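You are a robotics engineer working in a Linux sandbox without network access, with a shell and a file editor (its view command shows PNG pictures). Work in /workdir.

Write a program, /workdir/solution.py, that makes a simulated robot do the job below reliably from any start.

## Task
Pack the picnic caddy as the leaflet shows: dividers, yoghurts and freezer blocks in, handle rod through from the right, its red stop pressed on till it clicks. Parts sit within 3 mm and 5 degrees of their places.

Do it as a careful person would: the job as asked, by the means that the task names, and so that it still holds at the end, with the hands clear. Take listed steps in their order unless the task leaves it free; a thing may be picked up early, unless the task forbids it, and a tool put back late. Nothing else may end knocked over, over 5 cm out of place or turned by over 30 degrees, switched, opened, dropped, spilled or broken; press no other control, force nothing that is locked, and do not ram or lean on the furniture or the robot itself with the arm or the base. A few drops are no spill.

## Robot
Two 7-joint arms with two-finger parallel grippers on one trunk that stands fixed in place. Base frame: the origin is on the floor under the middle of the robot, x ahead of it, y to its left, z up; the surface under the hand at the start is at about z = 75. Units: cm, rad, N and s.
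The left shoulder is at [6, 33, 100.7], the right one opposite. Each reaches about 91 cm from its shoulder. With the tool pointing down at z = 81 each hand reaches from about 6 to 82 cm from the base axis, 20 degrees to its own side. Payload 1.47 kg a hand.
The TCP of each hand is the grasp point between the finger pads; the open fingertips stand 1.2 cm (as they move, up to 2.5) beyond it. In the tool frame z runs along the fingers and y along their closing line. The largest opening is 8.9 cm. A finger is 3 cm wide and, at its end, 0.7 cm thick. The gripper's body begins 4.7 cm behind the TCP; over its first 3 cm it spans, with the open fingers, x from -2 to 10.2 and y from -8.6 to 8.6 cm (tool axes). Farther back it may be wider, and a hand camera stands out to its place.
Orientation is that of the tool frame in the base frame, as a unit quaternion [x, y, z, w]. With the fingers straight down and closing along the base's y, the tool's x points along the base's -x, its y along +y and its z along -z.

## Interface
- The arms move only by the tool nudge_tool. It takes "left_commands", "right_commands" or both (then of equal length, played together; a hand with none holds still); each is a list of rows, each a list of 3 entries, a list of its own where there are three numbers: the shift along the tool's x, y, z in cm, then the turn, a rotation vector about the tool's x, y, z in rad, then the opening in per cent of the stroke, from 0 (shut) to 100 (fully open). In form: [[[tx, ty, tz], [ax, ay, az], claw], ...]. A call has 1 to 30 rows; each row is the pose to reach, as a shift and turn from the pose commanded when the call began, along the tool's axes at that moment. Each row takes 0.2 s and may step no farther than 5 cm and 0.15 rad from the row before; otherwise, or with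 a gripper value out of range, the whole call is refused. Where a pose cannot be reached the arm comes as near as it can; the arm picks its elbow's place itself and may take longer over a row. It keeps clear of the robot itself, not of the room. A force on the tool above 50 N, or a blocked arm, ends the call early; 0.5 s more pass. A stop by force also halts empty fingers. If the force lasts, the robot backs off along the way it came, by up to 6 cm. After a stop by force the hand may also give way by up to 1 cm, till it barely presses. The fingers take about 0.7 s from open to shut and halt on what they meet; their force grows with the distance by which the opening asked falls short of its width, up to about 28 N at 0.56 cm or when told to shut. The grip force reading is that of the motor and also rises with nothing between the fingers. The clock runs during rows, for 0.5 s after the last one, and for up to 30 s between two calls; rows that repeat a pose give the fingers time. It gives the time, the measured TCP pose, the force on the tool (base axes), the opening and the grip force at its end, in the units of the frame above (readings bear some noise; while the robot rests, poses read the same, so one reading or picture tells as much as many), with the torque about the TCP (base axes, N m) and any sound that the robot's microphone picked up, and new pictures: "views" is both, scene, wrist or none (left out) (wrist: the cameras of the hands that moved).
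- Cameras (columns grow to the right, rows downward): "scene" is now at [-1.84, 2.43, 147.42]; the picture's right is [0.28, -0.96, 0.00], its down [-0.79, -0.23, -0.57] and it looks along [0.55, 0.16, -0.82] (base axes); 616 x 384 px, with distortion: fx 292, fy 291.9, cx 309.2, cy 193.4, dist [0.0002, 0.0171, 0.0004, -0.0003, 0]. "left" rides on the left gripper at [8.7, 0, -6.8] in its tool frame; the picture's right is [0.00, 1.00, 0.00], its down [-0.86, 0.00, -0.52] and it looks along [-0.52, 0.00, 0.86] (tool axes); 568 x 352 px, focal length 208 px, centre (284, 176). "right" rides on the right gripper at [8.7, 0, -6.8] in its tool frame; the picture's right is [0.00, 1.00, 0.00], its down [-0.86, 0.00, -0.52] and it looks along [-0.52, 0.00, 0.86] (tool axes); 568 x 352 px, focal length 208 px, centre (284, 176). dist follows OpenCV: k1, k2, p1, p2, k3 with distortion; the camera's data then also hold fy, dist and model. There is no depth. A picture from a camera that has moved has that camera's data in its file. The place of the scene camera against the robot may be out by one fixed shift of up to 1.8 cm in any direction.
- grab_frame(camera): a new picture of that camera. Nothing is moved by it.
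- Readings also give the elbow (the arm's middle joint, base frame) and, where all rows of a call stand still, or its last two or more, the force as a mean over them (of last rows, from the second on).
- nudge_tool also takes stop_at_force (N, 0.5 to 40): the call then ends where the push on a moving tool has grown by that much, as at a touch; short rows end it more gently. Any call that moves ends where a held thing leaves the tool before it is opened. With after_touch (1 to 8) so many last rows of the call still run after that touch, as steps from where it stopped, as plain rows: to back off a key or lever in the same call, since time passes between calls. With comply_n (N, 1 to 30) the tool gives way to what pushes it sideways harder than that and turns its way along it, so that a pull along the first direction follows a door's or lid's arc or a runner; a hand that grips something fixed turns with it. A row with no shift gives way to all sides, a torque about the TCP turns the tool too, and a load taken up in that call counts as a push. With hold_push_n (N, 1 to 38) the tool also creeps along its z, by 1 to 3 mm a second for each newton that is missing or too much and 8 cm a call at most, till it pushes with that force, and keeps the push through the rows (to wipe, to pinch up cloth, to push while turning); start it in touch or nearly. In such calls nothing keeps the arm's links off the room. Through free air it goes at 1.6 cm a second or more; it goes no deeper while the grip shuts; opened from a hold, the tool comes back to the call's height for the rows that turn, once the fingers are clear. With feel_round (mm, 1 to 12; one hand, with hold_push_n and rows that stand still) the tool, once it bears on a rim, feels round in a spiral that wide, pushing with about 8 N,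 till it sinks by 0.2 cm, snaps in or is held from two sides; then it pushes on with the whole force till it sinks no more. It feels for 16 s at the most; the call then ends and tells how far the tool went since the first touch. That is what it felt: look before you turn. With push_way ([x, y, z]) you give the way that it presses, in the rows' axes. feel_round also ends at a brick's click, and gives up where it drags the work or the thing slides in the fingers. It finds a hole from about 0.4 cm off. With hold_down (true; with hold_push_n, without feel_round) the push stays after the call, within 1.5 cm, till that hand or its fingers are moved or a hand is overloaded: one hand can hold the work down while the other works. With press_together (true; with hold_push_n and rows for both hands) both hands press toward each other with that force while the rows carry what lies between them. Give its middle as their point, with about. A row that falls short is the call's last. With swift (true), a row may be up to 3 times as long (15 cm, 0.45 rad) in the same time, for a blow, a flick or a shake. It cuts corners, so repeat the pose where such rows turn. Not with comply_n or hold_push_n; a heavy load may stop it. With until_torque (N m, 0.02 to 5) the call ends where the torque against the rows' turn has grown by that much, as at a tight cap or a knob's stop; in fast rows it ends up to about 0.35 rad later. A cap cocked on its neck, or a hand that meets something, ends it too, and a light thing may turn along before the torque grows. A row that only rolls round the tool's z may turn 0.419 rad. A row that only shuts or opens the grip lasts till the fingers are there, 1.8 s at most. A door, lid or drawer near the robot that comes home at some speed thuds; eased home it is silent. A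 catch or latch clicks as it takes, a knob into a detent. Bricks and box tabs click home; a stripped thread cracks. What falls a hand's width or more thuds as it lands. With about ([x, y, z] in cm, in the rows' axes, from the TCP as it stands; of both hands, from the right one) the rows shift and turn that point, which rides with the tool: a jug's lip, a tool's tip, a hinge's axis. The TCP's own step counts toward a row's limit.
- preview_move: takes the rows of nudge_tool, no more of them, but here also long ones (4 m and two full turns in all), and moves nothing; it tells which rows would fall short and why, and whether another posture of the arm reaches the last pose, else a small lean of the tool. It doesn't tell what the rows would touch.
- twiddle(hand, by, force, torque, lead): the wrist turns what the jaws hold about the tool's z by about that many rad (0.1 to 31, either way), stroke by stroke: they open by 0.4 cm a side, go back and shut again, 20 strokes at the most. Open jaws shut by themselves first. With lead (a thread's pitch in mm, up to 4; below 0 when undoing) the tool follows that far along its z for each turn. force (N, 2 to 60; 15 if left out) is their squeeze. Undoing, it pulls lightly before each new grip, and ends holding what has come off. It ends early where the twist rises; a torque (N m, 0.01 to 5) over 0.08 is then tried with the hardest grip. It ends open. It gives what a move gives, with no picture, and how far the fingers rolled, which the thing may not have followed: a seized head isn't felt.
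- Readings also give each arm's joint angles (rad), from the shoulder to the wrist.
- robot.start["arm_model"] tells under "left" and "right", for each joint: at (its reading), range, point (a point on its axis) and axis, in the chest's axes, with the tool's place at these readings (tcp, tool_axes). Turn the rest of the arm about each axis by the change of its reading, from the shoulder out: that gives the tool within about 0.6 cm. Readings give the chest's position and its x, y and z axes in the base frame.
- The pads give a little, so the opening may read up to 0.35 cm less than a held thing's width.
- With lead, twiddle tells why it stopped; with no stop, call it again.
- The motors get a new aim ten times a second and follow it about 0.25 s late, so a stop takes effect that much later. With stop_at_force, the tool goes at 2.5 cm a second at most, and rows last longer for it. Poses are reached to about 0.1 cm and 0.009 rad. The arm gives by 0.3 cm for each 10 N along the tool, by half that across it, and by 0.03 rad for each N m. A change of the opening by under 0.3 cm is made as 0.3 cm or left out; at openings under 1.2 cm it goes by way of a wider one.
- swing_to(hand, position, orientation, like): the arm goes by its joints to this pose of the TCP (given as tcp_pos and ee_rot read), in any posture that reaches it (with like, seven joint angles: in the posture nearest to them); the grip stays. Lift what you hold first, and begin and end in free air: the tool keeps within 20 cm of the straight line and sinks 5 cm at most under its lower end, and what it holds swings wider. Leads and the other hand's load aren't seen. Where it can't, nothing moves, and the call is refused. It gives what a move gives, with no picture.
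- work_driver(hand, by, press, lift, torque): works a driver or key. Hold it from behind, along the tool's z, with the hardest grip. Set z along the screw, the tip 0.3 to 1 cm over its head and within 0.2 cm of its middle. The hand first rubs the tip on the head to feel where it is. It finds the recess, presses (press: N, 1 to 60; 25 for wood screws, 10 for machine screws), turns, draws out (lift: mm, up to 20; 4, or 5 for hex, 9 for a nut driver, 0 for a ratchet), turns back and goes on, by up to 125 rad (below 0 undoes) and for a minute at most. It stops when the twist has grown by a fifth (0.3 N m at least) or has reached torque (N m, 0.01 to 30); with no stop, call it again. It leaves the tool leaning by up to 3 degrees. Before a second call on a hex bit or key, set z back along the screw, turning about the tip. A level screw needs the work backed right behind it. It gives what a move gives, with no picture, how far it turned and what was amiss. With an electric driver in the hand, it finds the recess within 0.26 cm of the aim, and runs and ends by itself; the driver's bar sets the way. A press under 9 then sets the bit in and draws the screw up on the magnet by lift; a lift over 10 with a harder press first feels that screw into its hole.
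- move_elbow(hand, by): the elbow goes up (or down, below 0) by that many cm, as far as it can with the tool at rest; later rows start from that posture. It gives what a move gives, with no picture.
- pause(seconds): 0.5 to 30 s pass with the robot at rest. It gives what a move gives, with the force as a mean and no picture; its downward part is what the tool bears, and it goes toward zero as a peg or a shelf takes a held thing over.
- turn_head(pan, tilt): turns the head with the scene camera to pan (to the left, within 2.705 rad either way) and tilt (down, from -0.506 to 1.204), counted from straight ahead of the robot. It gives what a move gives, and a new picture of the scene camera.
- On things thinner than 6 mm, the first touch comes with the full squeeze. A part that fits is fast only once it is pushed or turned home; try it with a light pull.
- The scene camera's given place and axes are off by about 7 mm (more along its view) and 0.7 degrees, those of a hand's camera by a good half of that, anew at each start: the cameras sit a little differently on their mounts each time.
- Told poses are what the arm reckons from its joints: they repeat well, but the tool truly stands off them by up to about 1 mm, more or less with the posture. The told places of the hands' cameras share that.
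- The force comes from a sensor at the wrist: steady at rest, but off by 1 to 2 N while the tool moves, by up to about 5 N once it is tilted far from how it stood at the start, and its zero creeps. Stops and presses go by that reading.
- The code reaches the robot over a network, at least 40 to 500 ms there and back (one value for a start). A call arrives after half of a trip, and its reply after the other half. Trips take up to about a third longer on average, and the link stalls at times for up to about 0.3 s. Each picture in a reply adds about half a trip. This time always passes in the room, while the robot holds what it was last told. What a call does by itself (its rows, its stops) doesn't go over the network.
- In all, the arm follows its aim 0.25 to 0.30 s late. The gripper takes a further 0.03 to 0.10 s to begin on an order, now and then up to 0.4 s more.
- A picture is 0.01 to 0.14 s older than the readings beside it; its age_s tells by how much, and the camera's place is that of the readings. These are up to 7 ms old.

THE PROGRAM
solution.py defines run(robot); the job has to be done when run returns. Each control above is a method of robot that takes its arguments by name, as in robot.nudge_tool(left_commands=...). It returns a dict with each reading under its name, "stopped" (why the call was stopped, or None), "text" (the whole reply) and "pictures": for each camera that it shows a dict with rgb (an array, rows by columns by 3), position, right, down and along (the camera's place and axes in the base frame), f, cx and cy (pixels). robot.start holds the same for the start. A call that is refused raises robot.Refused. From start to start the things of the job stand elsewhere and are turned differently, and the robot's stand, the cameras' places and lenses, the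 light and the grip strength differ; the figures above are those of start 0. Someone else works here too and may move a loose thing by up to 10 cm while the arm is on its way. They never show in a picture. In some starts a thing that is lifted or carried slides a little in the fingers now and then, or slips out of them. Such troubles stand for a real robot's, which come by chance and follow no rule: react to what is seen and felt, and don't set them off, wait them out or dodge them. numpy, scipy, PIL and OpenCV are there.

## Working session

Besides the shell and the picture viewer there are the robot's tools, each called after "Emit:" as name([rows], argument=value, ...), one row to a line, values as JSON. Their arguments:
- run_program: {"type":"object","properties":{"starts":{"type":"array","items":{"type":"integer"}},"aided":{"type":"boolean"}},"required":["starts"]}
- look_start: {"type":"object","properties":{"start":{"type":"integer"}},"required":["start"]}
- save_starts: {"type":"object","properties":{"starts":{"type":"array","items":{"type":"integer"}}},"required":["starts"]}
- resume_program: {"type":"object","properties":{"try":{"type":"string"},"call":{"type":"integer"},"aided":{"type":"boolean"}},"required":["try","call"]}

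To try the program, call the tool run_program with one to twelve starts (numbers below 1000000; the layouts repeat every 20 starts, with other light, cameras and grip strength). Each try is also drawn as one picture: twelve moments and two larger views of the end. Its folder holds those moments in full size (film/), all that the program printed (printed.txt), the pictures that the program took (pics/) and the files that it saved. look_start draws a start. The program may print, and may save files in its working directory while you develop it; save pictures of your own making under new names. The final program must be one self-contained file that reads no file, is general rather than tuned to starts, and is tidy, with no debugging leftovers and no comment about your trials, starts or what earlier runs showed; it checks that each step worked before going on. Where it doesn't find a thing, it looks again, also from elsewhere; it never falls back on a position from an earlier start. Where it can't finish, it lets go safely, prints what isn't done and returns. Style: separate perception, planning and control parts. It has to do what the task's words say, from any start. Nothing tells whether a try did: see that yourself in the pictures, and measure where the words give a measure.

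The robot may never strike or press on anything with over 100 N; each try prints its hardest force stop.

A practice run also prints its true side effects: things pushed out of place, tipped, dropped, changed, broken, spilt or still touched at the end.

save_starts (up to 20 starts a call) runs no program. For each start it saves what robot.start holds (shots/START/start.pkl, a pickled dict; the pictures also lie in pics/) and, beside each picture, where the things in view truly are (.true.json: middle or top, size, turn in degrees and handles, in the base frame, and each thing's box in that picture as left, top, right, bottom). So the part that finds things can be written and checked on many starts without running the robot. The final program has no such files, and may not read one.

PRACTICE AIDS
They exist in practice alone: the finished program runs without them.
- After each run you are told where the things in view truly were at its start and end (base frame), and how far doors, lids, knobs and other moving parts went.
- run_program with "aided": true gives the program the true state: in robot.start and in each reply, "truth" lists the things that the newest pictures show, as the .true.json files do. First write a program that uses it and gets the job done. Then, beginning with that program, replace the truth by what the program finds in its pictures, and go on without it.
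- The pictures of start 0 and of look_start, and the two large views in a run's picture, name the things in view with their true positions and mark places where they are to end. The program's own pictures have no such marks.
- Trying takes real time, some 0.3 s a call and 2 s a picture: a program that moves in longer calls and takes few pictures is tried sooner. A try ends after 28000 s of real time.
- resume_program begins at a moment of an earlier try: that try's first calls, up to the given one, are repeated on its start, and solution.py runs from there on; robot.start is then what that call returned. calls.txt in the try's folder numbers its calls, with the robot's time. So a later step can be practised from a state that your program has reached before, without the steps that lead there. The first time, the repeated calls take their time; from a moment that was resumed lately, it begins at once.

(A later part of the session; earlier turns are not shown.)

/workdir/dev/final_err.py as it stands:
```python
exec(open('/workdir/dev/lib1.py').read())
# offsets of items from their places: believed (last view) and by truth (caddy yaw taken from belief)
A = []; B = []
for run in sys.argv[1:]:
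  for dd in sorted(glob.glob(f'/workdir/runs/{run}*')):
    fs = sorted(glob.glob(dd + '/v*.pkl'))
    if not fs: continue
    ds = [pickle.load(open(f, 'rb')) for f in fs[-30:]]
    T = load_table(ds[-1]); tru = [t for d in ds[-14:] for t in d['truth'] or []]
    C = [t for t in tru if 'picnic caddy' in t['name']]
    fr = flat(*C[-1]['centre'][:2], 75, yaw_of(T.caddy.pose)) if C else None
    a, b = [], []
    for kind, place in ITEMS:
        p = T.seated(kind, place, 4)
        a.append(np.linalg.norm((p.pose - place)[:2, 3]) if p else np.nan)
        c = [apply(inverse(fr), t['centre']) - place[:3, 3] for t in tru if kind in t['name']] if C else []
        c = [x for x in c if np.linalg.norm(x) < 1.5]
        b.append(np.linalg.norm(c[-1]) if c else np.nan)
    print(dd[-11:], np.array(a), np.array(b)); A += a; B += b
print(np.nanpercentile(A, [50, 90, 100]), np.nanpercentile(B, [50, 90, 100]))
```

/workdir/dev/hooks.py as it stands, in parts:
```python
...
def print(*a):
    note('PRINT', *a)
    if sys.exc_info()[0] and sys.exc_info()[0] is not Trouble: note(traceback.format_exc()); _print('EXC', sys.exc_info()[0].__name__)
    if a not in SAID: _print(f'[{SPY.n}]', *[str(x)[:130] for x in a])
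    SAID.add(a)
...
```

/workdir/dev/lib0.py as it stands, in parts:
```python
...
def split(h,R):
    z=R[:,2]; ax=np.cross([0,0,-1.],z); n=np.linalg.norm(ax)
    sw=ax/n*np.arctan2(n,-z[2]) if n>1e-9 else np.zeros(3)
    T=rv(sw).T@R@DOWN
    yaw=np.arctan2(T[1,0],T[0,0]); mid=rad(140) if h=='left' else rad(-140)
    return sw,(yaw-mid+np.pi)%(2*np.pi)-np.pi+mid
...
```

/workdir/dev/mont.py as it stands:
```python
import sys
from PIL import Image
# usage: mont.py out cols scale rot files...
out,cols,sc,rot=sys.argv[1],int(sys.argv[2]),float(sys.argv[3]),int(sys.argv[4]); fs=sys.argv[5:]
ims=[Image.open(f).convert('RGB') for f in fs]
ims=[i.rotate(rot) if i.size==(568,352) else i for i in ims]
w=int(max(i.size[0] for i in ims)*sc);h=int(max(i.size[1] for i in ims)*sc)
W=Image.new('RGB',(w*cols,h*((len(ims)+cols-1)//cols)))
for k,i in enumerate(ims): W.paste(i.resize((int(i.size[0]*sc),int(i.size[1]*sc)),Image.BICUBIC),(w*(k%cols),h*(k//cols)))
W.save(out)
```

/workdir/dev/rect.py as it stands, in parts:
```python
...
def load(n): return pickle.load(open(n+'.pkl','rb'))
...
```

Emit:
run_program(starts=[157,276,266,272,216,208,200,282], aided=true)

```text
start 157: the program ran to its end; ended at 1146 s after 567 calls; force stops 0; side effects: none; picture: runs/038_start157/film.png
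truly, at the start (base frame, cm): wooden picnic caddy middle [48.2, 6.0, 82.8], turned -76.0 degrees; short divider middle [40.4, 44.5, 77.8], turned -89.0 degrees; short divider middle [40.7, 29.7, 77.8], turned -89.0 degrees; short divider middle [35.4, 44.4, 77.8], turned -89.0 degrees; long divider middle [45.4, 37.2, 77.8], turned -89.0 degrees; handle rod middle [30.2, 36.9, 77.0], turned -73.0 degrees; sealed grape yoghurt middle [43.8, -13.2, 80.3], turned -90.0 degrees; sealed grape yoghurt middle [43.8, -20.8, 80.3], turned -90.0 degrees; sealed grape yoghurt middle [43.8, -28.4, 80.3], turned -90.0 degrees; blue freezer block middle [43.7, -36.0, 80.2], turned -90.0 degrees; sealed orange yoghurt middle [34.6, -13.1, 80.3], turned -90.0 degrees; sealed orange yoghurt middle [34.6, -20.7, 80.3], turned -90.0 degrees; sealed orange yoghurt middle [34.6, -28.3, 80.3], turned -90.0 degrees; blue freezer block middle [34.5, -35.9, 80.2], turned -90.0 degrees; red end stop middle [35.3, 29.6, 76.3], turned -89.0 degrees; right caddy tray middle [39.2, -24.6, 75.6], turned -90.0 degrees
truly, at the end (base frame, cm): wooden picnic caddy middle [44.6, 5.3, 82.8], turned -89.0 degrees; short divider middle [44.6, 5.3, 78.1], turned 1.0 degrees; short divider middle [44.6, 11.0, 78.1], turned 1.0 degrees; short divider middle [44.7, -0.4, 78.1], turned 1.0 degrees; long divider middle [44.6, 5.3, 78.1], turned -89.0 degrees; handle rod middle [44.6, 5.1, 88.9], turned -136.0 degrees; sealed grape yoghurt middle [47.3, 13.9, 80.6], turned -90.0 degrees; sealed grape yoghurt middle [47.5, 2.6, 80.6], turned -90.0 degrees; sealed grape yoghurt middle [47.6, -3.2, 80.6], turned -90.0 degrees; blue freezer block middle [47.5, 8.2, 80.5], turned -91.0 degrees; sealed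 orange yoghurt middle [41.5, 13.7, 80.6], turned -89.0 degrees; sealed orange yoghurt middle [41.7, 8.1, 80.6], turned -89.0 degrees; sealed orange yoghurt middle [42.0, -3.2, 80.6], turned -90.0 degrees; blue freezer block middle [41.8, 2.4, 80.5], turned -89.0 degrees; red end stop middle [44.4, 18.3, 88.9], turned 1.0 degrees; left caddy tray middle [37.4, 37.0, 75.9], turned -89.0 degrees
[567] The caddy is packed.
calls 567 clock 1146

start 276: the program ran to its end; ended at 1102 s after 524 calls; force stops 0; side effects: none; picture: runs/038_start276/film.png
truly, at the start (base frame, cm): wooden picnic caddy middle [40.9, 15.4, 82.8], turned 95.0 degrees; short divider middle [35.7, 54.3, 77.8], turned -89.0 degrees; short divider middle [35.9, 39.5, 77.8], turned -89.0 degrees; short divider middle [30.7, 54.2, 77.8], turned -89.0 degrees; long divider middle [40.6, 46.9, 77.8], turned -89.0 degrees; handle rod middle [25.4, 46.7, 77.0], turned -73.0 degrees; sealed grape yoghurt middle [37.5, -4.6, 80.3], turned -89.0 degrees; sealed grape yoghurt middle [37.6, -12.2, 80.3], turned -89.0 degrees; sealed grape yoghurt middle [37.8, -19.8, 80.3], turned -89.0 degrees; blue freezer block middle [38.0, -27.4, 80.2], turned -89.0 degrees; sealed orange yoghurt middle [28.3, -4.8, 80.3], turned -89.0 degrees; sealed orange yoghurt middle [28.4, -12.4, 80.3], turned -89.0 degrees; sealed orange yoghurt middle [28.6, -20.0, 80.3], turned -89.0 degrees; blue freezer block middle [28.8, -27.6, 80.2], turned -89.0 degrees; red end stop middle [30.5, 39.4, 76.3], turned -89.0 degrees; blue ice cream ball middle [56.3, -12.0, 77.9], turned -10.0 degrees
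truly, at the end (base frame, cm): wooden picnic caddy middle [37.5, 15.5, 82.8], turned -89.0 degrees; short divider middle [37.4, 21.2, 78.1], turned 1.0 degrees; short divider middle [37.6, 9.8, 78.1], turned 1.0 degrees; short divider middle [37.5, 15.5, 78.1], turned 1.0 degrees; long divider middle [37.5, 15.5, 78.1], turned -89.0 degrees; handle rod middle [37.5, 15.4, 88.9], turned 1.0 degrees; sealed grape yoghurt middle [40.2, 24.0, 80.6], turned -89.0 degrees; sealed grape yoghurt middle [40.4, 12.8, 80.6], turned -89.0 degrees; sealed grape yoghurt middle [40.4, 7.0, 80.6], turned -90.0 degrees; blue freezer block middle [40.3, 18.3, 80.5], turned -88.0 degrees; sealed orange yoghurt middle [34.5, 24.0, 80.6], turned -89.0 degrees; sealed orange yoghurt middle [34.8, 18.3, 80.6], turned -89.0 degrees; sealed orange yoghurt middle [34.9, 6.9, 80.6], turned -89.0 degrees; blue freezer block middle [34.6, 12.7, 80.5], turned -88.0 degrees; red end stop middle [37.3, 28.6, 88.9], turned 1.0 degrees; mug middle [52.0, 54.5, 79.7], turned 110.0 degrees
[91] put in the short divider: the left hand fell short by 39.1 cm (stopped in row 5 (left hand): the held thing left the tool; the com
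[183] put in the long divider: the left hand fell short by 31.3 cm (stopped in row 5 (left hand): the held thing left the tool; the comm
[524] The caddy is packed.
calls 524 clock 1102

start 266: the program ran to its end; ended at 1030 s after 482 calls; force stops 0; side effects: none; picture: runs/038_start266/film.png
truly, at the start (base frame, cm): wooden picnic caddy middle [55.7, 1.1, 82.8], turned -86.0 degrees; short divider middle [46.2, 38.4, 77.8], turned -92.0 degrees; short divider middle [45.7, 23.6, 77.8], turned -92.0 degrees; short divider middle [41.2, 38.5, 77.8], turned -92.0 degrees; long divider middle [50.7, 30.8, 77.8], turned -92.0 degrees; handle rod middle [35.5, 31.3, 77.0], turned -76.0 degrees; sealed grape yoghurt middle [47.2, -20.2, 80.3], turned -87.0 degrees; sealed grape yoghurt middle [47.6, -27.8, 80.3], turned -87.0 degrees; sealed grape yoghurt middle [48.1, -35.4, 80.3], turned -87.0 degrees; blue freezer block middle [48.5, -43.0, 80.2], turned -87.0 degrees; sealed orange yoghurt middle [38.0, -20.7, 80.3], turned -87.0 degrees; sealed orange yoghurt middle [38.4, -28.3, 80.3], turned -87.0 degrees; sealed orange yoghurt middle [38.9, -35.9, 80.3], turned -87.0 degrees; blue freezer block middle [39.3, -43.5, 80.2], turned -87.0 degrees; red end stop middle [40.3, 23.8, 76.3], turned -92.0 degrees; caddy leaflet middle [75.5, 0.5, 88.3], turned -90.0 degrees
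truly, at the end (base frame, cm): wooden picnic caddy middle [39.4, -3.2, 82.8], turned -90.0 degrees; short divider middle [39.4, -8.9, 78.1], turned 0.0 degrees; short divider middle [39.4, 2.5, 78.1], turned 0.0 degrees; short divider middle [39.4, -3.2, 78.1], turned 0.0 degrees; long divider middle [39.4, -3.2, 78.1], turned -90.0 degrees; handle rod middle [39.4, -3.4, 88.9], turned -7.0 degrees; sealed grape yoghurt middle [42.1, -6.1, 80.6], turned -91.0 degrees; sealed grape yoghurt middle [42.3, 5.3, 80.6], turned -90.0 degrees; sealed grape yoghurt middle [42.1, -11.6, 80.6], turned -92.0 degrees; blue freezer block middle [42.4, -0.4, 80.5], turned -88.0 degrees; sealed orange yoghurt middle [36.5, -11.7, 80.6], turned -90.0 degrees; sealed orange yoghurt middle [36.6, 5.3, 80.6], turned -91.0 degrees; sealed orange yoghurt middle [36.5, -0.4, 80.6], turned -89.0 degrees; blue freezer block middle [36.5, -6.0, 80.5], turned -90.0 degrees; red end stop middle [39.4, 9.8, 88.9], turned 0.0 degrees; left caddy tray middle [42.7, 31.1, 75.9], turned -92.0 degrees
[33] turn the label to the front: the left hand fell short by 0.1 cm (stopped in row 5 (left hand): the held thing left the tool; the c
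[69] put in the short divider: the caddy is not where it was
[482] The caddy is packed.
calls 482 clock 1030

start 272: the program ran to its end; ended at 1108 s after 511 calls; force stops 0; side effects: none; picture: runs/038_start272/film.png
truly, at the start (base frame, cm): wooden picnic caddy middle [55.0, 8.4, 82.8], turned -103.0 degrees; short divider middle [46.9, 46.0, 77.8], turned -90.0 degrees; short divider middle [46.9, 31.2, 77.8], turned -90.0 degrees; short divider middle [41.9, 46.0, 77.8], turned -90.0 degrees; long divider middle [51.7, 38.6, 77.8], turned -90.0 degrees; handle rod middle [36.5, 38.6, 77.0], turned -74.0 degrees; sealed grape yoghurt middle [47.3, -13.8, 80.3], turned -88.0 degrees; sealed grape yoghurt middle [47.6, -21.4, 80.3], turned -88.0 degrees; sealed grape yoghurt middle [47.8, -29.0, 80.3], turned -88.0 degrees; blue freezer block middle [48.1, -36.6, 80.2], turned -88.0 degrees; sealed orange yoghurt middle [38.1, -14.1, 80.3], turned -88.0 degrees; sealed orange yoghurt middle [38.4, -21.7, 80.3], turned -88.0 degrees; sealed orange yoghurt middle [38.6, -29.3, 80.3], turned -88.0 degrees; blue freezer block middle [38.9, -36.9, 80.2], turned -88.0 degrees; red end stop middle [41.5, 31.2, 76.3], turned -90.0 degrees; right caddy tray middle [43.1, -25.3, 75.6], turned -88.0 degrees
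truly, at the end (base frame, cm): wooden picnic caddy middle [51.6, 8.4, 82.8], turned -90.0 degrees; short divider middle [51.6, 14.1, 78.1], turned 0.0 degrees; short divider middle [51.7, 2.7, 78.1], turned -180.0 degrees; short divider middle [51.6, 8.4, 78.1], turned 0.0 degrees; long divider middle [51.7, 8.4, 78.1], turned -90.0 degrees; handle rod middle [51.6, 8.2, 88.9], turned 179.0 degrees; sealed grape yoghurt middle [54.5, 17.0, 80.6], turned -91.0 degrees; sealed grape yoghurt middle [54.5, 5.6, 80.6], turned -91.0 degrees; sealed grape yoghurt middle [54.5, 0.0, 80.6], turned -90.0 degrees; blue freezer block middle [48.8, 5.7, 80.5], turned -90.0 degrees; sealed orange yoghurt middle [48.8, 16.9, 80.6], turned -94.0 degrees; sealed orange yoghurt middle [48.8, 11.3, 80.6], turned -92.0 degrees; sealed orange yoghurt middle [49.2, -0.5, 80.6], turned -67.0 degrees; blue freezer block middle [54.5, 11.3, 80.5], turned -91.0 degrees; red end stop middle [51.6, 21.5, 88.9], turned 0.0 degrees; left caddy tray middle [43.7, 38.7, 75.9], turned -90.0 degrees
[342] thread the rod: the rod is not where it was
[383] thread the rod: the left hand fell short by 0.1 cm (stopped in row 5 (left hand): the held thing left the tool; the commanded pose
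[511] The caddy is packed.
calls 511 clock 1108

start 216: the program ran to its end; ended at 1019 s after 531 calls; force stops 0; side effects: none; picture: runs/038_start216/film.png
truly, at the start (base frame, cm): wooden picnic caddy middle [40.9, 15.4, 82.8], turned 95.0 degrees; short divider middle [35.7, 54.3, 77.8], turned -89.0 degrees; short divider middle [35.9, 39.5, 77.8], turned -89.0 degrees; short divider middle [30.7, 54.2, 77.8], turned -89.0 degrees; long divider middle [40.6, 46.9, 77.8], turned -89.0 degrees; handle rod middle [25.4, 46.7, 77.0], turned -73.0 degrees; sealed grape yoghurt middle [37.5, -4.6, 80.3], turned -89.0 degrees; sealed grape yoghurt middle [37.6, -12.2, 80.3], turned -89.0 degrees; sealed grape yoghurt middle [37.8, -19.8, 80.3], turned -89.0 degrees; blue freezer block middle [38.0, -27.4, 80.2], turned -89.0 degrees; sealed orange yoghurt middle [28.3, -4.8, 80.3], turned -89.0 degrees; sealed orange yoghurt middle [28.4, -12.4, 80.3], turned -89.0 degrees; sealed orange yoghurt middle [28.6, -20.0, 80.3], turned -89.0 degrees; blue freezer block middle [28.8, -27.6, 80.2], turned -89.0 degrees; red end stop middle [30.5, 39.4, 76.3], turned -89.0 degrees; caddy leaflet middle [65.5, 15.5, 88.3], turned -90.0 degrees
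truly, at the end (base frame, cm): wooden picnic caddy middle [37.3, 15.6, 82.8], turned -89.0 degrees; short divider middle [37.2, 21.3, 78.1], turned 1.0 degrees; short divider middle [37.4, 9.9, 78.1], turned 1.0 degrees; short divider middle [37.3, 15.6, 78.1], turned -179.0 degrees; long divider middle [37.3, 15.6, 78.1], turned -89.0 degrees; handle rod middle [37.3, 15.4, 88.9], turned 1.0 degrees; sealed grape yoghurt middle [40.0, 24.1, 80.6], turned -90.0 degrees; sealed grape yoghurt middle [40.1, 12.8, 80.6], turned -90.0 degrees; sealed grape yoghurt middle [40.3, 7.0, 80.6], turned -90.0 degrees; blue freezer block middle [40.1, 18.5, 80.5], turned -89.0 degrees; sealed orange yoghurt middle [34.3, 24.0, 80.6], turned -90.0 degrees; sealed orange yoghurt middle [34.5, 18.3, 80.6], turned -90.0 degrees; sealed orange yoghurt middle [34.6, 7.1, 80.6], turned -90.0 degrees; blue freezer block middle [34.4, 12.8, 80.5], turned -88.0 degrees; red end stop middle [37.1, 28.6, 88.9], turned 1.0 degrees; mug middle [52.0, 54.5, 79.7], turned 110.0 degrees
[531] The caddy is packed.
calls 531 clock 1019

start 208: the program ran to its end; ended at 988 s after 452 calls; force stops 0; side effects: none; picture: runs/038_start208/film.png
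truly, at the start (base frame, cm): wooden picnic caddy middle [45.2, 11.1, 82.8], turned 145.0 degrees; short divider middle [42.7, 48.4, 77.8], turned -90.0 degrees; short divider middle [42.7, 33.6, 77.8], turned -90.0 degrees; short divider middle [37.7, 48.4, 77.8], turned -90.0 degrees; long divider middle [47.5, 41.0, 77.8], turned -90.0 degrees; handle rod middle [32.3, 41.0, 77.0], turned -74.0 degrees; sealed grape yoghurt middle [42.9, -10.5, 80.3], turned -89.0 degrees; sealed grape yoghurt middle [43.0, -18.1, 80.3], turned -89.0 degrees; sealed grape yoghurt middle [43.2, -25.7, 80.3], turned -89.0 degrees; blue freezer block middle [43.3, -33.3, 80.2], turned -89.0 degrees; sealed orange yoghurt middle [33.7, -10.7, 80.3], turned -89.0 degrees; sealed orange yoghurt middle [33.8, -18.3, 80.3], turned -89.0 degrees; sealed orange yoghurt middle [34.0, -25.9, 80.3], turned -89.0 degrees; blue freezer block middle [34.1, -33.5, 80.2], turned -89.0 degrees; red end stop middle [37.3, 33.6, 76.3], turned -90.0 degrees; right caddy tray middle [38.5, -22.0, 75.6], turned -89.0 degrees
truly, at the end (base frame, cm): wooden picnic caddy middle [45.4, 11.2, 82.8], turned -91.0 degrees; short divider middle [45.5, 16.9, 78.1], turned -1.0 degrees; short divider middle [45.3, 5.5, 78.1], turned 179.0 degrees; short divider middle [45.4, 11.2, 78.1], turned -1.0 degrees; long divider middle [45.4, 11.2, 78.1], turned 89.0 degrees; handle rod middle [45.4, 11.0, 88.9], turned -5.0 degrees; sealed grape yoghurt middle [48.5, 19.7, 80.6], turned -91.0 degrees; sealed grape yoghurt middle [48.2, 8.3, 80.6], turned -91.0 degrees; sealed grape yoghurt middle [48.2, 2.6, 80.6], turned -91.0 degrees; blue freezer block middle [48.4, 14.0, 80.5], turned -91.0 degrees; sealed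 orange yoghurt middle [42.7, 19.6, 80.6], turned -91.0 degrees; sealed orange yoghurt middle [42.6, 14.1, 80.6], turned -96.0 degrees; sealed orange yoghurt middle [42.5, 2.7, 80.6], turned -91.0 degrees; blue freezer block middle [42.6, 8.5, 80.5], turned -91.0 degrees; red end stop middle [45.6, 24.2, 88.9], turned -1.0 degrees; left caddy tray middle [39.6, 41.0, 75.9], turned -90.0 degrees
[452] The caddy is packed.
calls 452 clock 988

start 200: the program ran to its end; ended at 1176 s after 503 calls; force stops 0; side effects: none; picture: runs/038_start200/film.png
truly, at the start (base frame, cm): wooden picnic caddy middle [45.5, 18.0, 82.8], turned 130.0 degrees; short divider middle [42.7, 58.4, 77.8], turned -90.0 degrees; short divider middle [42.7, 43.6, 77.8], turned -90.0 degrees; short divider middle [37.7, 58.4, 77.8], turned -90.0 degrees; long divider middle [47.5, 51.0, 77.8], turned -90.0 degrees; handle rod middle [32.3, 51.0, 77.0], turned -74.0 degrees; sealed grape yoghurt middle [43.0, -1.2, 80.3], turned -89.0 degrees; sealed grape yoghurt middle [43.2, -8.8, 80.3], turned -89.0 degrees; sealed grape yoghurt middle [43.4, -16.4, 80.3], turned -89.0 degrees; blue freezer block middle [43.5, -24.0, 80.2], turned -89.0 degrees; sealed orange yoghurt middle [33.8, -1.4, 80.3], turned -89.0 degrees; sealed orange yoghurt middle [34.0, -9.0, 80.3], turned -89.0 degrees; sealed orange yoghurt middle [34.2, -16.6, 80.3], turned -89.0 degrees; blue freezer block middle [34.3, -24.2, 80.2], turned -89.0 degrees; red end stop middle [37.3, 43.6, 76.3], turned -90.0 degrees; caddy leaflet middle [70.5, 20.5, 88.3], turned -90.0 degrees
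truly, at the end (base frame, cm): wooden picnic caddy middle [45.6, 17.9, 82.8], turned -91.0 degrees; short divider middle [45.6, 17.9, 78.1], turned -1.0 degrees; short divider middle [45.7, 23.5, 78.1], turned -1.0 degrees; short divider middle [45.6, 12.2, 78.1], turned 179.0 degrees; long divider middle [45.6, 17.9, 78.1], turned -91.0 degrees; handle rod middle [45.6, 17.7, 88.9], turned 0.0 degrees; sealed grape yoghurt middle [48.4, 15.0, 80.6], turned -90.0 degrees; sealed grape yoghurt middle [48.6, 26.4, 80.6], turned -91.0 degrees; sealed grape yoghurt middle [48.4, 9.4, 80.6], turned -91.0 degrees; blue freezer block middle [42.8, 15.1, 80.5], turned -90.0 degrees; sealed orange yoghurt middle [43.0, 26.5, 80.6], turned -90.0 degrees; sealed orange yoghurt middle [42.9, 20.8, 80.6], turned -90.0 degrees; sealed orange yoghurt middle [42.8, 9.3, 80.6], turned -90.0 degrees; blue freezer block middle [48.5, 20.7, 80.5], turned -90.0 degrees; red end stop middle [45.8, 30.9, 88.9], turned -1.0 degrees; left caddy tray middle [39.6, 51.0, 75.9], turned -90.0 degrees
[503] The caddy is packed.
calls 503 clock 1175

start 282: the program ran to its end; ended at 1064 s after 505 calls; force stops 0; side effects: none; picture: runs/038_start282/film.png
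truly, at the start (base frame, cm): wooden picnic caddy middle [60.6, 9.9, 82.8], turned -88.0 degrees; short divider middle [56.7, 48.9, 77.8], turned -93.0 degrees; short divider middle [56.0, 34.1, 77.8], turned -93.0 degrees; short divider middle [51.7, 49.1, 77.8], turned -93.0 degrees; long divider middle [61.1, 41.2, 77.8], turned -93.0 degrees; handle rod middle [45.9, 42.0, 77.0], turned -77.0 degrees; sealed grape yoghurt middle [57.7, -11.0, 80.3], turned -87.0 degrees; sealed grape yoghurt middle [58.1, -18.5, 80.3], turned -87.0 degrees; sealed grape yoghurt middle [58.4, -26.1, 80.3], turned -87.0 degrees; blue freezer block middle [58.8, -33.7, 80.2], turned -87.0 degrees; sealed orange yoghurt middle [48.5, -11.4, 80.3], turned -87.0 degrees; sealed orange yoghurt middle [48.9, -19.0, 80.3], turned -87.0 degrees; sealed orange yoghurt middle [49.2, -26.6, 80.3], turned -87.0 degrees; blue freezer block middle [49.6, -34.2, 80.2], turned -87.0 degrees; red end stop middle [50.6, 34.3, 76.3], turned -93.0 degrees; right caddy tray middle [53.6, -22.6, 75.6], turned -87.0 degrees
truly, at the end (base frame, cm): wooden picnic caddy middle [60.7, 10.5, 82.8], turned -88.0 degrees; short divider middle [60.7, 10.4, 78.1], turned 2.0 degrees; short divider middle [60.5, 16.2, 78.1], turned 2.0 degrees; short divider middle [60.8, 4.8, 78.1], turned 2.0 degrees; long divider middle [60.7, 10.4, 78.1], turned -88.0 degrees; handle rod middle [60.7, 10.3, 88.9], turned -176.0 degrees; sealed grape yoghurt middle [63.3, 19.1, 80.6], turned -89.0 degrees; sealed grape yoghurt middle [63.6, 7.8, 80.6], turned -92.0 degrees; sealed grape yoghurt middle [63.9, 2.0, 80.6], turned -90.0 degrees; blue freezer block middle [63.4, 13.4, 80.5], turned -90.0 degrees; sealed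 orange yoghurt middle [57.7, 18.9, 80.6], turned -106.0 degrees; sealed orange yoghurt middle [57.7, 13.1, 80.6], turned -89.0 degrees; sealed orange yoghurt middle [58.2, 1.8, 80.6], turned -89.0 degrees; blue freezer block middle [57.9, 7.5, 80.5], turned -89.0 degrees; red end stop middle [60.3, 23.5, 88.9], turned 2.0 degrees; left caddy tray middle [53.3, 41.6, 75.9], turned -93.0 degrees
[302] put in the orange yoghurt: the left hand fell short by 31.4 cm (stopped in row 6 (left hand): the held thing left the tool; the co
[505] The caddy is packed.
calls 505 clock 1064
```

```bash
cd /workdir && export OMP_NUM_THREADS=1 OPENBLAS_NUM_THREADS=1; python dev/final_err.py 038 2>&1 | tail -9 | cut -c1-200; awk '$1>=290 && $1<=480' runs/038_start272/notes.txt | grep -v "feel\|both" | cut -c1-230 | head -70
```

```text
38_start157 [0.07 0.06 0.01 0.14 0.02 0.07 0.07 0.17] [0.13 0.05 0.04 0.09 0.04 0.12 0.02 0.11]
38_start200 [0.03 0.1  0.05 0.05 0.16 0.16 0.12 0.16] [0.09 0.09 0.06 0.03 0.08 0.15 0.03 0.18]
38_start208 [0.13 0.12 0.14 0.08 0.07 0.13 0.07 0.04] [0.14 0.14 0.21 0.04 0.06 0.08 0.04 0.08]
38_start216 [0.06 0.08 0.1  0.05 0.11 0.11 0.15 0.13] [0.05 0.14 0.06 0.13 0.13 0.09 0.08 0.06]
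38_start266 [0.15 0.04 0.07 0.07 0.14 0.14 0.06 0.12] [0.16 0.08 0.12 0.05 0.13 0.11 0.06 0.08]
38_start272 [0.05 0.11 0.05 0.04 0.13 0.1  0.08 0.15] [0.17 0.15 0.16 0.08 0.15 0.12 0.15 0.61]
38_start276 [0.02 0.1  0.06 0.1  0.06 0.01 0.19 0.18] [0.09 0.13 0.07 0.07 0.14 0.06 0.07 0.06]
38_start282 [0.07 0.04 0.02 0.09 0.05 0.11 0.1  0.12] [0.05 0.05 0.04 0.08 0.1  0.04 0.13 0.07]
[0.09 0.15 0.19] [0.08 0.15 0.61]
291 615   grip right orange yoghurt asked 4.32 got 4.65 18.7
295 624   see r | caddy s1.00 d0.08/0.1 err[-0.04 -0.02  0.09] tilt 0 | orange yoghurt@r s0.93 d0.05/0.1 err[-0.04  0.03  0.01] tilt 0
298 634   foot or r -0.115 -0.047 tcp -0.078 -0.03
298 634   rest orange yoghurt in caddy [-2.84 -2.84  5.6 ] [ 0. -0.  1.] 0.93
301 637   see r | caddy s0.99 d0.03/0.1 err[-0.06  0.01  0.1 ] tilt 0 | orange yoghurt s0.96 d0.05/0.0 err[ 0.05 -0.01  0.05] tilt 0
301 637 STEP put in the orange yoghurt
301 637   plan orange yoghurt 1.16 right [ 38.59 -29.34  80.32] tool z [-0. -0. -1.] grip [-0.52 -0.3   4.16] yaw -57 open 6.35 2.4s
305 648   see r | orange yoghurt s1.00 d0.07/0.1 err[0.01 0.02 0.01] tilt 0
308 654   grip right orange yoghurt asked 4.32 got 4.67 18.4
311 659   see r | caddy s0.95 d0.04/0.1 err[-0.08  0.04  0.1 ] tilt 0 | orange yoghurt@r s0.92 d0.08/0.2 err[0.05 0.03 0.05] tilt 0
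315 672   foot or r 0.021 0.083 tcp 0.029 0.047
315 672   rest orange yoghurt in caddy [ 8.52 -2.84  5.6 ] [ 0. -0.  1.] 0.92
318 675   see r | caddy s0.95 d0.03/0.0 err[-0.05  0.03  0.1 ] tilt 0 | orange yoghurt s0.98 d0.12/0.1 err[0.02 0.02 0.06] tilt 0
318 675 STEP put in all yoghurts and freezer blocks
328 699   see l+l+l+l | caddy s0.97 d0.02/0.1 err[-0.05  0.05  0.09] tilt 0
328 699   see l+l+l+l | orange yoghurt s0.96 d0.04/0.0 err[0.07 0.08 0.06] tilt 0 | orange yoghurt s0.97 d0.05/0.0 err[0.06 0.04 0.06] tilt 0 | orange yoghurt s0.97 d0.04/0.0 err[0.05 0.06 0.08] tilt 0 | grape yoghurt s0.91 d0.03/
328 699 STEP thread the rod
328 699   plan rod 0.74 left [36.44 38.69 76.97] tool z [ 0. -0. -1.] grip [-1.35  0.   -4.5 ] yaw -90 open 3.05 0.1s
332 711   see l | rod s0.99 d0.03/0.2 err[-0.05 -0.03 -0.01] tilt 90
335 715   grip left rod asked 0 got 1.35 27.6
342 729   see l+r | rod@l s0.53 d0.00/0.0 err[ 0.52 -1.11  5.16] tilt 49
342 729 PRINT thread the rod: the rod is not where it was
342 729 RECOVER
345 729   see s+l+r | caddy s0.93 d0.05/0.2 err[-0.06  0.11  0.08] tilt 0
345 729   see s+l+r
351 738   see l+r | rod@l s0.48 d0.00/0.0 err[ 0.66 -1.16  5.12] tilt 49
351 738 PRINT thread the rod: the rod is not where it was
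351 738 RECOVER
356 752   foot ro l -0.017 -0.044 tcp -0.009 -0.044
356 752   rest rod  [36.45 38.67 76.99] [-0. -1.  0.] 0.48
358 754 FORGET rod [36.45 38.67 76.99]
361 754   see s+l+r | caddy s0.98 d0.09/0.1 err[-0.1   0.03  0.08] tilt 0
361 754   see s+l+r | stop s1.00 d0.15/0.0 err[-0.14 -0.05  0.01] tilt 0
370 775   see l+l+l+l | caddy s0.99 d0.06/0.1 err[-0.06 -0.01  0.08] tilt 0
370 775   see l+l+l+l | stop s0.92 d0.08/0.0 err[-0.06 -0.04  0.01] tilt 0
370 775   rest rod  [36.42 38.19 77.06] [-0. -1.  0.] 0.99
370 775   plan rod 0.6 left [36.42 38.19 77.06] tool z [-0. -0. -1.] grip [-1.35  0.   -4.5 ] yaw -90 open 3.05 0.0s
379 818   see l | rod s0.95 d0.05/0.1 err[ 0.01 -0.07  0.05] tilt 90
382 824   grip left rod asked 0 got 1.35 27.3
383 825    ! nudge_tool stopped in row 5 (left hand): the held thing left the tool; the commanded pose is now the measured one | heard: None
383 825 PRINT thread the rod: the left hand fell short by 0.1 cm (stopped in row 5 (left hand): the held thing left the tool; the commanded pose is now the measured one)
383 825 RECOVER
383 825 FORGET rod [36.45 38.16 79.51]
388 828   see s+l+r | caddy s0.98 d0.08/0.1 err[-0.13  0.04  0.08] tilt 0
388 828   see s+l+r | stop s0.98 d0.07/0.0 err[-0.09 -0.11  0.01] tilt 0
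396 846   see l+l+l+l | caddy s0.99 d0.07/0.1 err[-0.07 -0.01  0.07] tilt 0
396 846   see l+l+l+l | stop s0.98 d0.10/0.0 err[-0.06 -0.01  0.01] tilt 0
396 846   rest rod  [36.43 38.35 77.05] [-0. -1.  0.] 0.98
396 846   plan rod 0.6 left [36.43 38.35 77.05] tool z [-0. -0. -1.] grip [-1.35  0.   -4.5 ] yaw -90 open 3.05 0.0s
401 883   see l | rod s0.98 d0.06/0.1 err[-0.08 -0.01  0.05] tilt 90
404 888   grip left rod asked 0 got 1.35 28.2
408 896 UNWIND right [-2.658, 0.414, 2.697, 2.192, -0.183, 1.328, -0.878]
409 900   unwound [0.014, -0.367, -0.058, 2.197, -0.023, 1.309, -1.025]
413 907   see l+r | rod@l s0.94 d0.02/0.3 err[-0.04 -0.04  0.07] tilt 90
416 912   grip right rod asked 0 got 1.35 27.9
425 931   see l+r | caddy s0.99 d0.09/0.1 err[-0.08  0.08  0.07] tilt 0 | rod@r s0.97 d0.08/0.5 err[ 0.02 -0.07  0.03] tilt 90
428 934   see l+r | caddy s0.99 d0.01/0.1 err[-0.08  0.06  0.07] tilt 0 | rod@r s0.96 d0.03/0.1 err[-0.04 -0.01  0.05] tilt 90
431 940   see l+r | caddy s0.94 d0.02/0.0 err[-0.07  0.05  0.07] tilt 0 | rod@r s0.93 d0.02/0.2 err[-0.03  0.03  0.03] tilt 90
441 965   see l+r | rod@r s0.93 d0.02/0.5 err[-0.   -0.05  0.08] tilt 90
444 970   grip left rod asked 0 got 1.35 27.9
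451 985   see l+r | caddy s0.98 d0.05/0.1 err[-0.05  0.    0.06] tilt 0 | rod@l s0.94 d0.05/0.2 err[-0.03 -0.1   0.04] tilt 90
454 988   see l+r | caddy s0.97 d0.01/0.0 err[-0.05 -0.01  0.06] tilt 0 | rod@l s0.91 d0.06/0.1 err[-0.02 -0.17  0.02] tilt 90
455 995   rest rod in caddy [ 0.15  0.02 14.08] [1. 0. 0.] 0.91
459 998   see l+r | caddy s0.97 d0.03/0.0 err[0.04 0.01 0.05] tilt 0 | rod s0.95 d0.13/0.1 err[ 0.01 -0.09  0.08] tilt 90
459 998 STEP press the stop on
459 998   plan stop 0.45 left [41.44 31.29 76.31] tool z [ 0.45  0.54 -0.71] grip [-0.48 -0.57  2.4 ] yaw -130 open 4.0 0.1s
465 1013   see l | stop s1.00 d0.13/0.0 err[-0.17 -0.08  0.  ] tilt 0
468 1018   grip left stop asked 0 got 2.27 27.9
474 1030   see l+r | caddy s0.94 d0.03/0.1 err[0.02 0.04 0.04] tilt 0 | stop@l s0.95 d0.04/0.2 err[-0.04  0.01 -0.01] tilt 90
477 1033   see l+r | caddy s0.96 d0.02/0.0 err[0.01 0.04 0.04] tilt 0 | stop@l s0.87 d0.07/0.1 err[-0.01  0.11  0.01] tilt 90
```

```bash
cd /workdir && awk '$1>=26 && $1<=112' runs/038_start266/notes.txt | grep -v "feel\|both" | cut -c1-200 | head -40
```

```text
29 88   see l | caddy s1.00 d0.05/0.1 err[ 0.09 -0.05  0.08] tilt 0
32 93   grip left caddy asked 0 got 0.8 23.9
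33 95    ! nudge_tool stopped in row 5 (left hand): the held thing left the tool; the commanded pose is now the measured one | heard: None
33 95 PRINT turn the label to the front: the left hand fell short by 0.1 cm (stopped in row 5 (left hand): the held thing left the tool; the commanded pose is now the measured one)
33 95 RECOVER
39 99   see s+l+r | caddy s1.00 d0.02/0.1 err[ 0.03 -0.02  0.07] tilt 0
39 99   see s+l+r | orange yoghurt s0.97 d0.04/0.0 err[ 0.05 -0.05  0.04] tilt 0 | orange yoghurt s0.98 d0.03/0.0 err[-0.   -0.06  0.01] tilt 0 | orange yoghurt s0.93 d0.03/0.0 err[-0.03 -0.06  0.03] 
39 99   turn 0.01 left [ 0.   -5.84  5.18] to [52.43  1.05]
43 110   see l | caddy s0.99 d0.02/0.1 err[ 0.05 -0.01  0.07] tilt 0
46 115   grip left caddy asked 0 got 0.8 23.6
51 124   foot ca l 0.005 -0.032 tcp 0.002 -0.024
51 124   rest caddy  [52.43  1.05 75.  ] [0. 0. 1.] 0.99
55 127   see l+s | caddy s0.99 d0.07/0.1 err[-0.01 -0.07  0.07] tilt 0
55 127 STEP put in the short divider
55 127   plan short divider 0.7 left [45.7  23.61 77.82] tool z [-0.  0. -1.] grip [0.   0.   1.81] yaw 88 open 2.2 0.2s
59 137   see l | short divider s0.97 d0.05/0.1 err[-0.01 -0.04  0.02] tilt 0
62 142   grip left short divider asked 0 got 0.48 22.7
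69 159   see l+r | caddy s0.39 d0.00/0.0 err[8.09 2.83 0.07] tilt 0 | short divider@l s0.92 d0.03/0.4 err[0.   0.06 0.03] tilt 0
69 159 PRINT put in the short divider: the caddy is not where it was
69 159 RECOVER
72 159   see s+l+r | caddy s0.58 d2.70/3.7 err[10.1   1.03  0.06] tilt 0
72 159   see s+l+r | orange yoghurt s0.81 d0.08/0.0 err[-0.08 -0.09  0.01] tilt 0 | long divider s0.78 d0.14/0.1 err[-0.    0.06 -0.01] tilt 0 | rod s0.99 d0.06/0.1 err[0.01 0.02 0.01] tilt 90 | stop 
72 159   turn 0.01 right [ 0.   -5.84  5.18] to [51.  -0.8]
78 184   see r | caddy s0.59 d2.41/4.7 err[11.65  2.87  0.07] tilt 0
81 190   grip right caddy asked 0 got 0.8 23.4
86 200   foot ca r 0.036 0.008 tcp 0.029 0.04
86 200   rest caddy  [51.  -0.8 75. ] [0. 0. 1.] 0.59
90 203   see r+s | caddy s0.50 d0.00/0.0 err[11.7   2.7   0.05] tilt 0
90 203 PRINT put in the short divider: the caddy is not where it was
90 203 RECOVER
93 203   see s+l+r | caddy s0.57 d1.66/0.5 err[11.75  1.03  0.06] tilt 0
93 203   see s+l+r | orange yoghurt s0.83 d0.13/0.0 err[ 0.05 -0.12  0.01] tilt 0 | grape yoghurt s0.91 d0.06/0.0 err[-0.02 -0.08  0.  ] tilt 0 | short divider s0.92 d0.05/0.1 err[-0.02  0.06  0.  ] t
100 226   see l+r | caddy s0.48 d0.00/0.0 err[11.75  1.03  0.06] tilt 0 | short divider@l s0.96 d0.32/0.5 err[0.06 0.03 0.02] tilt 1
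100 226 PRINT put in the short divider: the caddy is not where it was
100 226 RECOVER
104 229   see s+l+r | caddy s0.42 d0.00/0.0 err[11.75  1.03  0.06] tilt 0
104 229   see s+l+r | caddy s0.99 d0.26/0.1 err[0.03 0.04 0.06] tilt 0
104 229   see s+l+r | orange yoghurt s0.93 d0.11/0.0 err[-0.06 -0.09  0.01] tilt 0 | grape yoghurt s0.77 d0.05/0.0 err[-0.02 -0.13  0.01] tilt 0 | stop s1.00 d0.09/0.0 err[-0.07  0.02 -0.05] tilt 0
109 240   see l+r | caddy s0.93 d0.08/0.1 err[0.1  0.07 0.06] tilt 0 | short divider@l s0.95 d0.07/0.6 err[ 0.02 -0.02 -0.02] tilt 0
112 245   see l+r | caddy s0.87 d0.02/0.0 err[0.08 0.06 0.06] tilt 0 | short divider@l s0.97 d0.03/0.7 err[ 0.03  0.03 -0.02] tilt 0
```

```bash
cd /workdir && export OMP_NUM_THREADS=1 OPENBLAS_NUM_THREADS=1; python dev/mont.py m0.png 3 0.45 0 runs/038_start272/o0{341,342,343,350,351,359}.jpg; awk '$1>=335 && $1<=358' runs/038_start272/log.txt | cut -c1-175 | sed 's/nudge_tool//' | awk '{print}' | cut -c1-90; python - <<'E'
import pickle,glob,numpy as np
for f in sorted(glob.glob('/workdir/runs/038_start272/v0*.pkl')):
    n=int(f[-8:-4])
    if 328<=n<=396:
        d=pickle.load(open(f,'rb')); T=d['truth']
        y=[t for t in T if 'orange' in t['name'] and t['centre'][1]<2]; r=[t for t in T if 'rod' in t['name']]
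        if y and n in (328,332,342,343,351,359,361,370,386,396): print(n,d['cam'],y[0]['centre'],y[0]['tilt'],r and (r[0]['centre'],r[0]['tilt']))
import re,collections
R=collections.defaultdict(list)
for f in glob.glob('/workdir/runs/0[23]*_start*/notes.txt'):
    if int(f.split('/')[3][:3])<25: continue
    for l in open(f):
        if '  see ' not in l: continue
        for m in re.finditer(r'\| ([a-z ]+?)(@.)? s([\d.]+)(\??) d([\d.]+)/([\d.]+) err\[([^\]]*)\]',l):
            e=np.linalg.norm(np.array(m[7].split(),float)); 
            if not m[4]: R[m[1]+('@' if m[2] else '')].append((float(m[3]),float(m[5]),e,f.split('/')[3],l.split()[0]))
for k,r in R.items():
    g=np.array([x[0] for x in r if x[2]<.5]); b=[x for x in r if x[2]>=.8 and x[0]>=.55 and x[2]<13 and ('divider' not in k or '@' in k)]
    print(k,len(g),np.percentile(g,[0,.5,2,10,50]).round(2),'big jumps ok',sorted(x[0] for x in r if x[2]<.5 and x[1]>1)[:6],'false',[(x[0],x[1],round(float(x[2]),1)) for x in b][:5])
E
```

```text
335  715.4 {} ('L', 2, [36.42, 43.14, 78.36], [7.71, 35.6, 130.31], [0.243, -0.112, -0.593
336  717.1 {} ('L', 5, [36.42, 43.16, 80.9], [4.61, 36.58, 130.2], [0.262, -0.223, -0.623]
337  721.2 {} ('L', 17, [47.58, 11.08, 96.55], [10.91, 30.39, 129.91], [0.527, 0.009, -0.0
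338  722.5 {} ('R', 2, [43.03, -35.0, 103.99], [1.11, -28.21, 129.72], [-0.492, -0.389, 0.
339  726.2 {} ('R', 14, [45.72, -16.21, 101.69], [4.39, -25.8, 129.51], [-0.71, -0.302, 0.
340  728.9 {} ('R', 10, [47.43, -3.7, 100.09], [8.0, -19.8, 127.3], [-1.319, -0.403, 1.737
346  734.0 {} ('L', 5, [47.66, 11.02, 96.51], [10.9, 30.38, 129.92], [0.525, 0.01, -0.04],
347  735.1 {} ('R', 2, [47.42, -3.71, 100.09], [8.0, -19.8, 127.3], [-1.318, -0.401, 1.737
348  736.8 {} ('R', 5, [47.69, -3.72, 99.97], [8.11, -19.6, 127.19], [-1.337, -0.41, 1.749
349 move_elbow 738.1 {'hand': 'right', 'by': 3.0697393784659823} ('R', 0, [47.71, -3.77, 1
352  743.3 {} ('L', 15, [36.42, 43.06, 89.29], [-2.49, 37.4, 128.86], [0.204, -0.471, -0.5
353  744.4 {'stop_at_force': 10} ('L', 2, [36.52, 43.13, 89.67], [-2.59, 37.41, 128.91], [
354  745.5 {} ('L', 2, [36.42, 43.11, 89.66], [-2.71, 37.39, 128.8], [0.201, -0.476, -0.51
355  750.4 {'stop_at_force': 5} ('L', 21, [36.42, 43.15, 79.44], [6.32, 35.99, 130.31], [0
356  751.7 {'stop_at_force': 4} ('L', 18, [36.42, 43.14, 79.44], [6.32, 35.99, 130.31], [0
357  753.0 {} ('L', 2, [36.42, 43.14, 79.44], [6.32, 35.99, 130.31], [0.25, -0.161, -0.609
358  754.5 {} ('L', 4, [36.46, 43.13, 82.05], [3.41, 36.51, 130.11], [0.215, -0.26, -0.574
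328 left [48.7, 0.1, 80.6] 0 ([36.5, 38.7, 77.0], 90)
332 left [48.7, 0.1, 80.6] 0 ([36.5, 38.7, 77.0], 90)
342 right [49.1, -0.5, 80.6] 0 ([47.0, 7.7, 90.0], 49)
343 scene [49.1, -0.5, 80.6] 0 ([47.0, 7.7, 90.0], 49)
351 right [49.1, -0.5, 80.6] 0 ([47.0, 7.7, 90.0], 49)
359 scene [49.1, -0.5, 80.6] 0 ([36.4, 38.2, 77.0], 90)
361 right [49.1, -0.5, 80.6] 0 ([36.4, 38.2, 77.0], 90)
370 left [49.1, -0.5, 80.6] 0 ([36.4, 38.2, 77.0], 90)
386 scene [49.1, -0.5, 80.6] 0 ([36.5, 38.3, 77.0], 90)
396 left [49.1, -0.5, 80.6] 0 ([36.5, 38.3, 77.0], 90)
short divider 379 [0.29 0.49 0.82 0.89 0.96] big jumps ok [0.86, 0.9, 0.94, 0.97, 1.0] false []
caddy 2078 [0.71 0.82 0.89 0.93 0.98] big jumps ok [0.82] false [(0.58, 2.7, 10.2), (0.59, 2.41, 12.0), (0.57, 1.66, 11.8)]
short divider@ 556 [0.82 0.86 0.9  0.93 0.97] big jumps ok [] false [(0.91, 0.05, 0.8), (0.87, 0.05, 0.8), (0.89, 0.03, 0.8), (0.9, 0.05, 0.8), (0.84, 0.04, 0.8)]
long divider 153 [0.64 0.67 0.78 0.85 0.95] big jumps ok [] false []
long divider@ 174 [0.55 0.77 0.83 0.87 0.94] big jumps ok [] false []
freezer block 389 [0.3  0.32 0.38 0.82 0.93] big jumps ok [] false [(0.66, 0.69, 1.0)]
freezer block@ 61 [0.7  0.7  0.71 0.75 0.83] big jumps ok [0.88] false []
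grape yoghurt 663 [0.39 0.46 0.66 0.81 0.92] big jumps ok [0.58, 0.74, 0.91, 0.92, 0.94, 0.95] false [(0.87, 2.51, 2.5), (0.93, 2.74, 2.4), (0.93, 2.62, 2.3), (0.97, 2.51, 2.2), (0.92, 1.73, 1.7)]
grape yoghurt@ 106 [0.66 0.67 0.69 0.77 0.86] big jumps ok [0.79] false [(0.92, 1.53, 1.6)]
orange yoghurt 690 [0.3  0.49 0.79 0.92 0.97] big jumps ok [0.95] false [(0.98, 3.81, 3.9), (0.64, 2.98, 2.9), (0.77, 3.59, 3.6)]
orange yoghurt@ 94 [0.79 0.79 0.83 0.88 0.93] big jumps ok [0.79, 0.87, 0.97] false []
rod 188 [0.16 0.7  0.83 0.89 0.96] big jumps ok [] false [(0.85, 0.39, 0.9), (0.58, 0.48, 0.9)]
stop 205 [0.43 0.69 0.86 0.92 0.98] big jumps ok [0.84, 1.0] false []
rod@ 259 [0.81 0.82 0.84 0.87 0.93] big jumps ok [] false []
stop@ 123 [0.75 0.76 0.81 0.88 0.93] big jumps ok [] false []
```

View /workdir/m0.png

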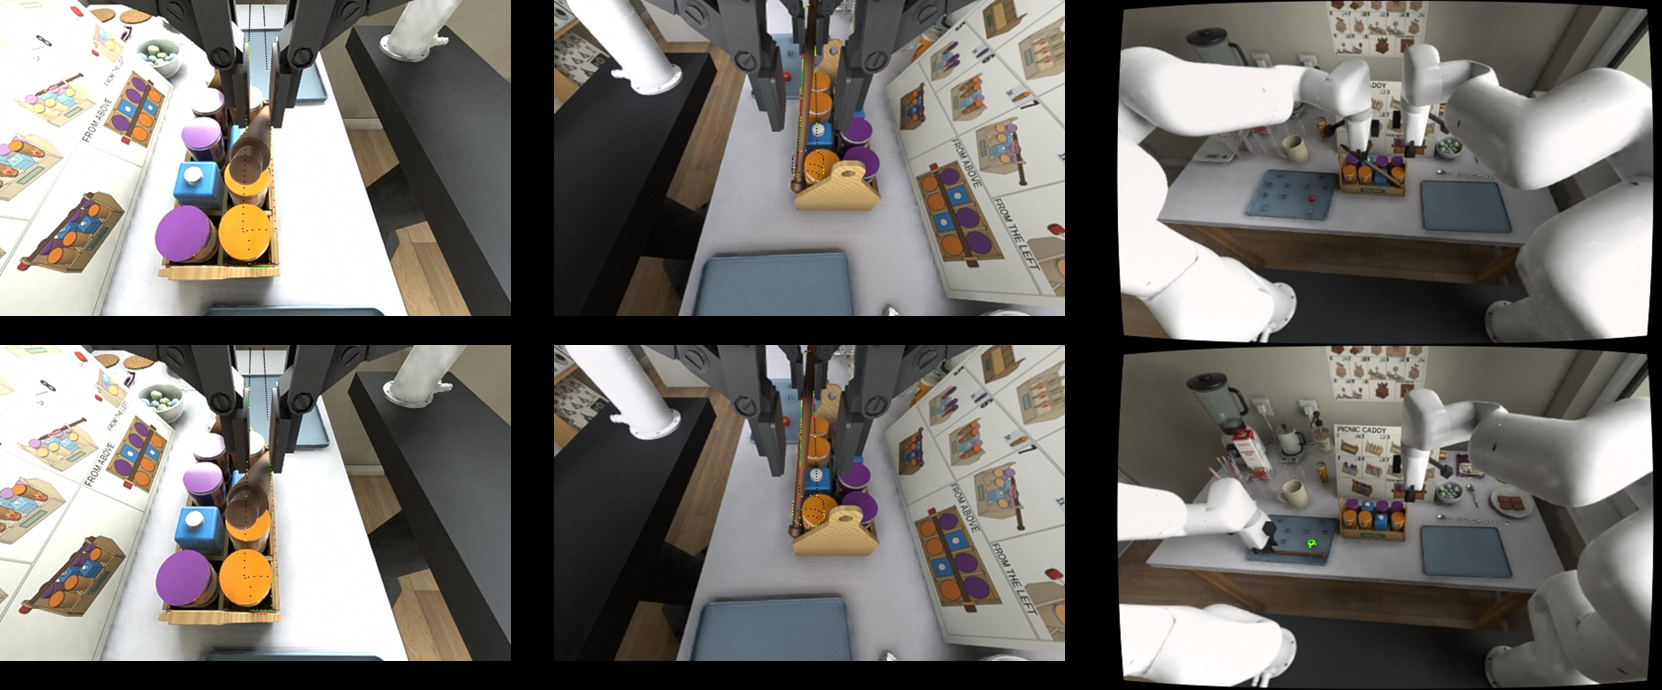

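```bash
cd /workdir && python - <<'E'
import re,glob,numpy as np
for f in sorted(glob.glob('/workdir/runs/0[23]*_start*/notes.txt')):
    if int(f.split('/')[3][:3])<25: continue
    for l in open(f):
        if '  see ' not in l: continue
        for m in re.finditer(r'\| ([a-z ]+?)(@.)? s([\d.]+)(\??) d([\d.]+)/([\d.]+) err\[([^\]]*)\]',l):
            e=np.linalg.norm(np.array(m[7].split(),float))
            if not m[4] and e>=.8 and float(m[3])>=.55 and e<13 and ('yog' in m[1] or 'block' in m[1]): print(f.split('/')[3],*l.split()[:4],m[0])
E
```

```text
025_start46 64 165 see s+l+r | grape yoghurt s0.66 d3.85/0.0 err[-2.92 -2.49  0.02]
025_start46 143 364 see s+l+r | orange yoghurt s0.98 d3.81/0.0 err[-3.64 -1.27  0.03]
025_start46 143 364 see s+l+r | grape yoghurt s0.72 d2.99/0.0 err[-2.11 -2.33 -0.02]
025_start46 143 364 see s+l+r | grape yoghurt s0.97 d3.66/0.0 err[-2.34 -2.89  0.01]
025_start46 143 364 see s+l+r | orange yoghurt s0.64 d2.98/0.0 err[-1.62  2.43  0.05]
025_start46 172 437 see s+l+r | orange yoghurt s0.77 d3.59/0.0 err[-2.25 -2.75  0.04]
025_start53 140 395 see s+l+r | grape yoghurt s0.92 d1.73/0.0 err[ 0.96 -1.38  0.  ]
026_start57 67 151 see l+l+l+l | grape yoghurt s0.87 d2.51/0.0 err[-0.37 -2.44  0.01]
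026_start57 127 438 see l+l+l+l | grape yoghurt s0.93 d2.74/0.0 err[-0.33 -2.42  0.03]
026_start57 185 673 see l+l+l+l | grape yoghurt s0.93 d2.62/0.0 err[-0.39 -2.27  0.  ]
026_start57 287 1071 see l+l+l+l | grape yoghurt s0.97 d2.51/0.0 err[-0.31 -2.13  0.01]
027_start114 496 1052 see s+l+r | freezer block s0.66 d0.69/3.1 err[0.41 0.16 0.9 ]
028_start122 345 719 see l | grape yoghurt@l s0.92 d1.53/14.6 err[-0.92  1.19 -0.43]
```

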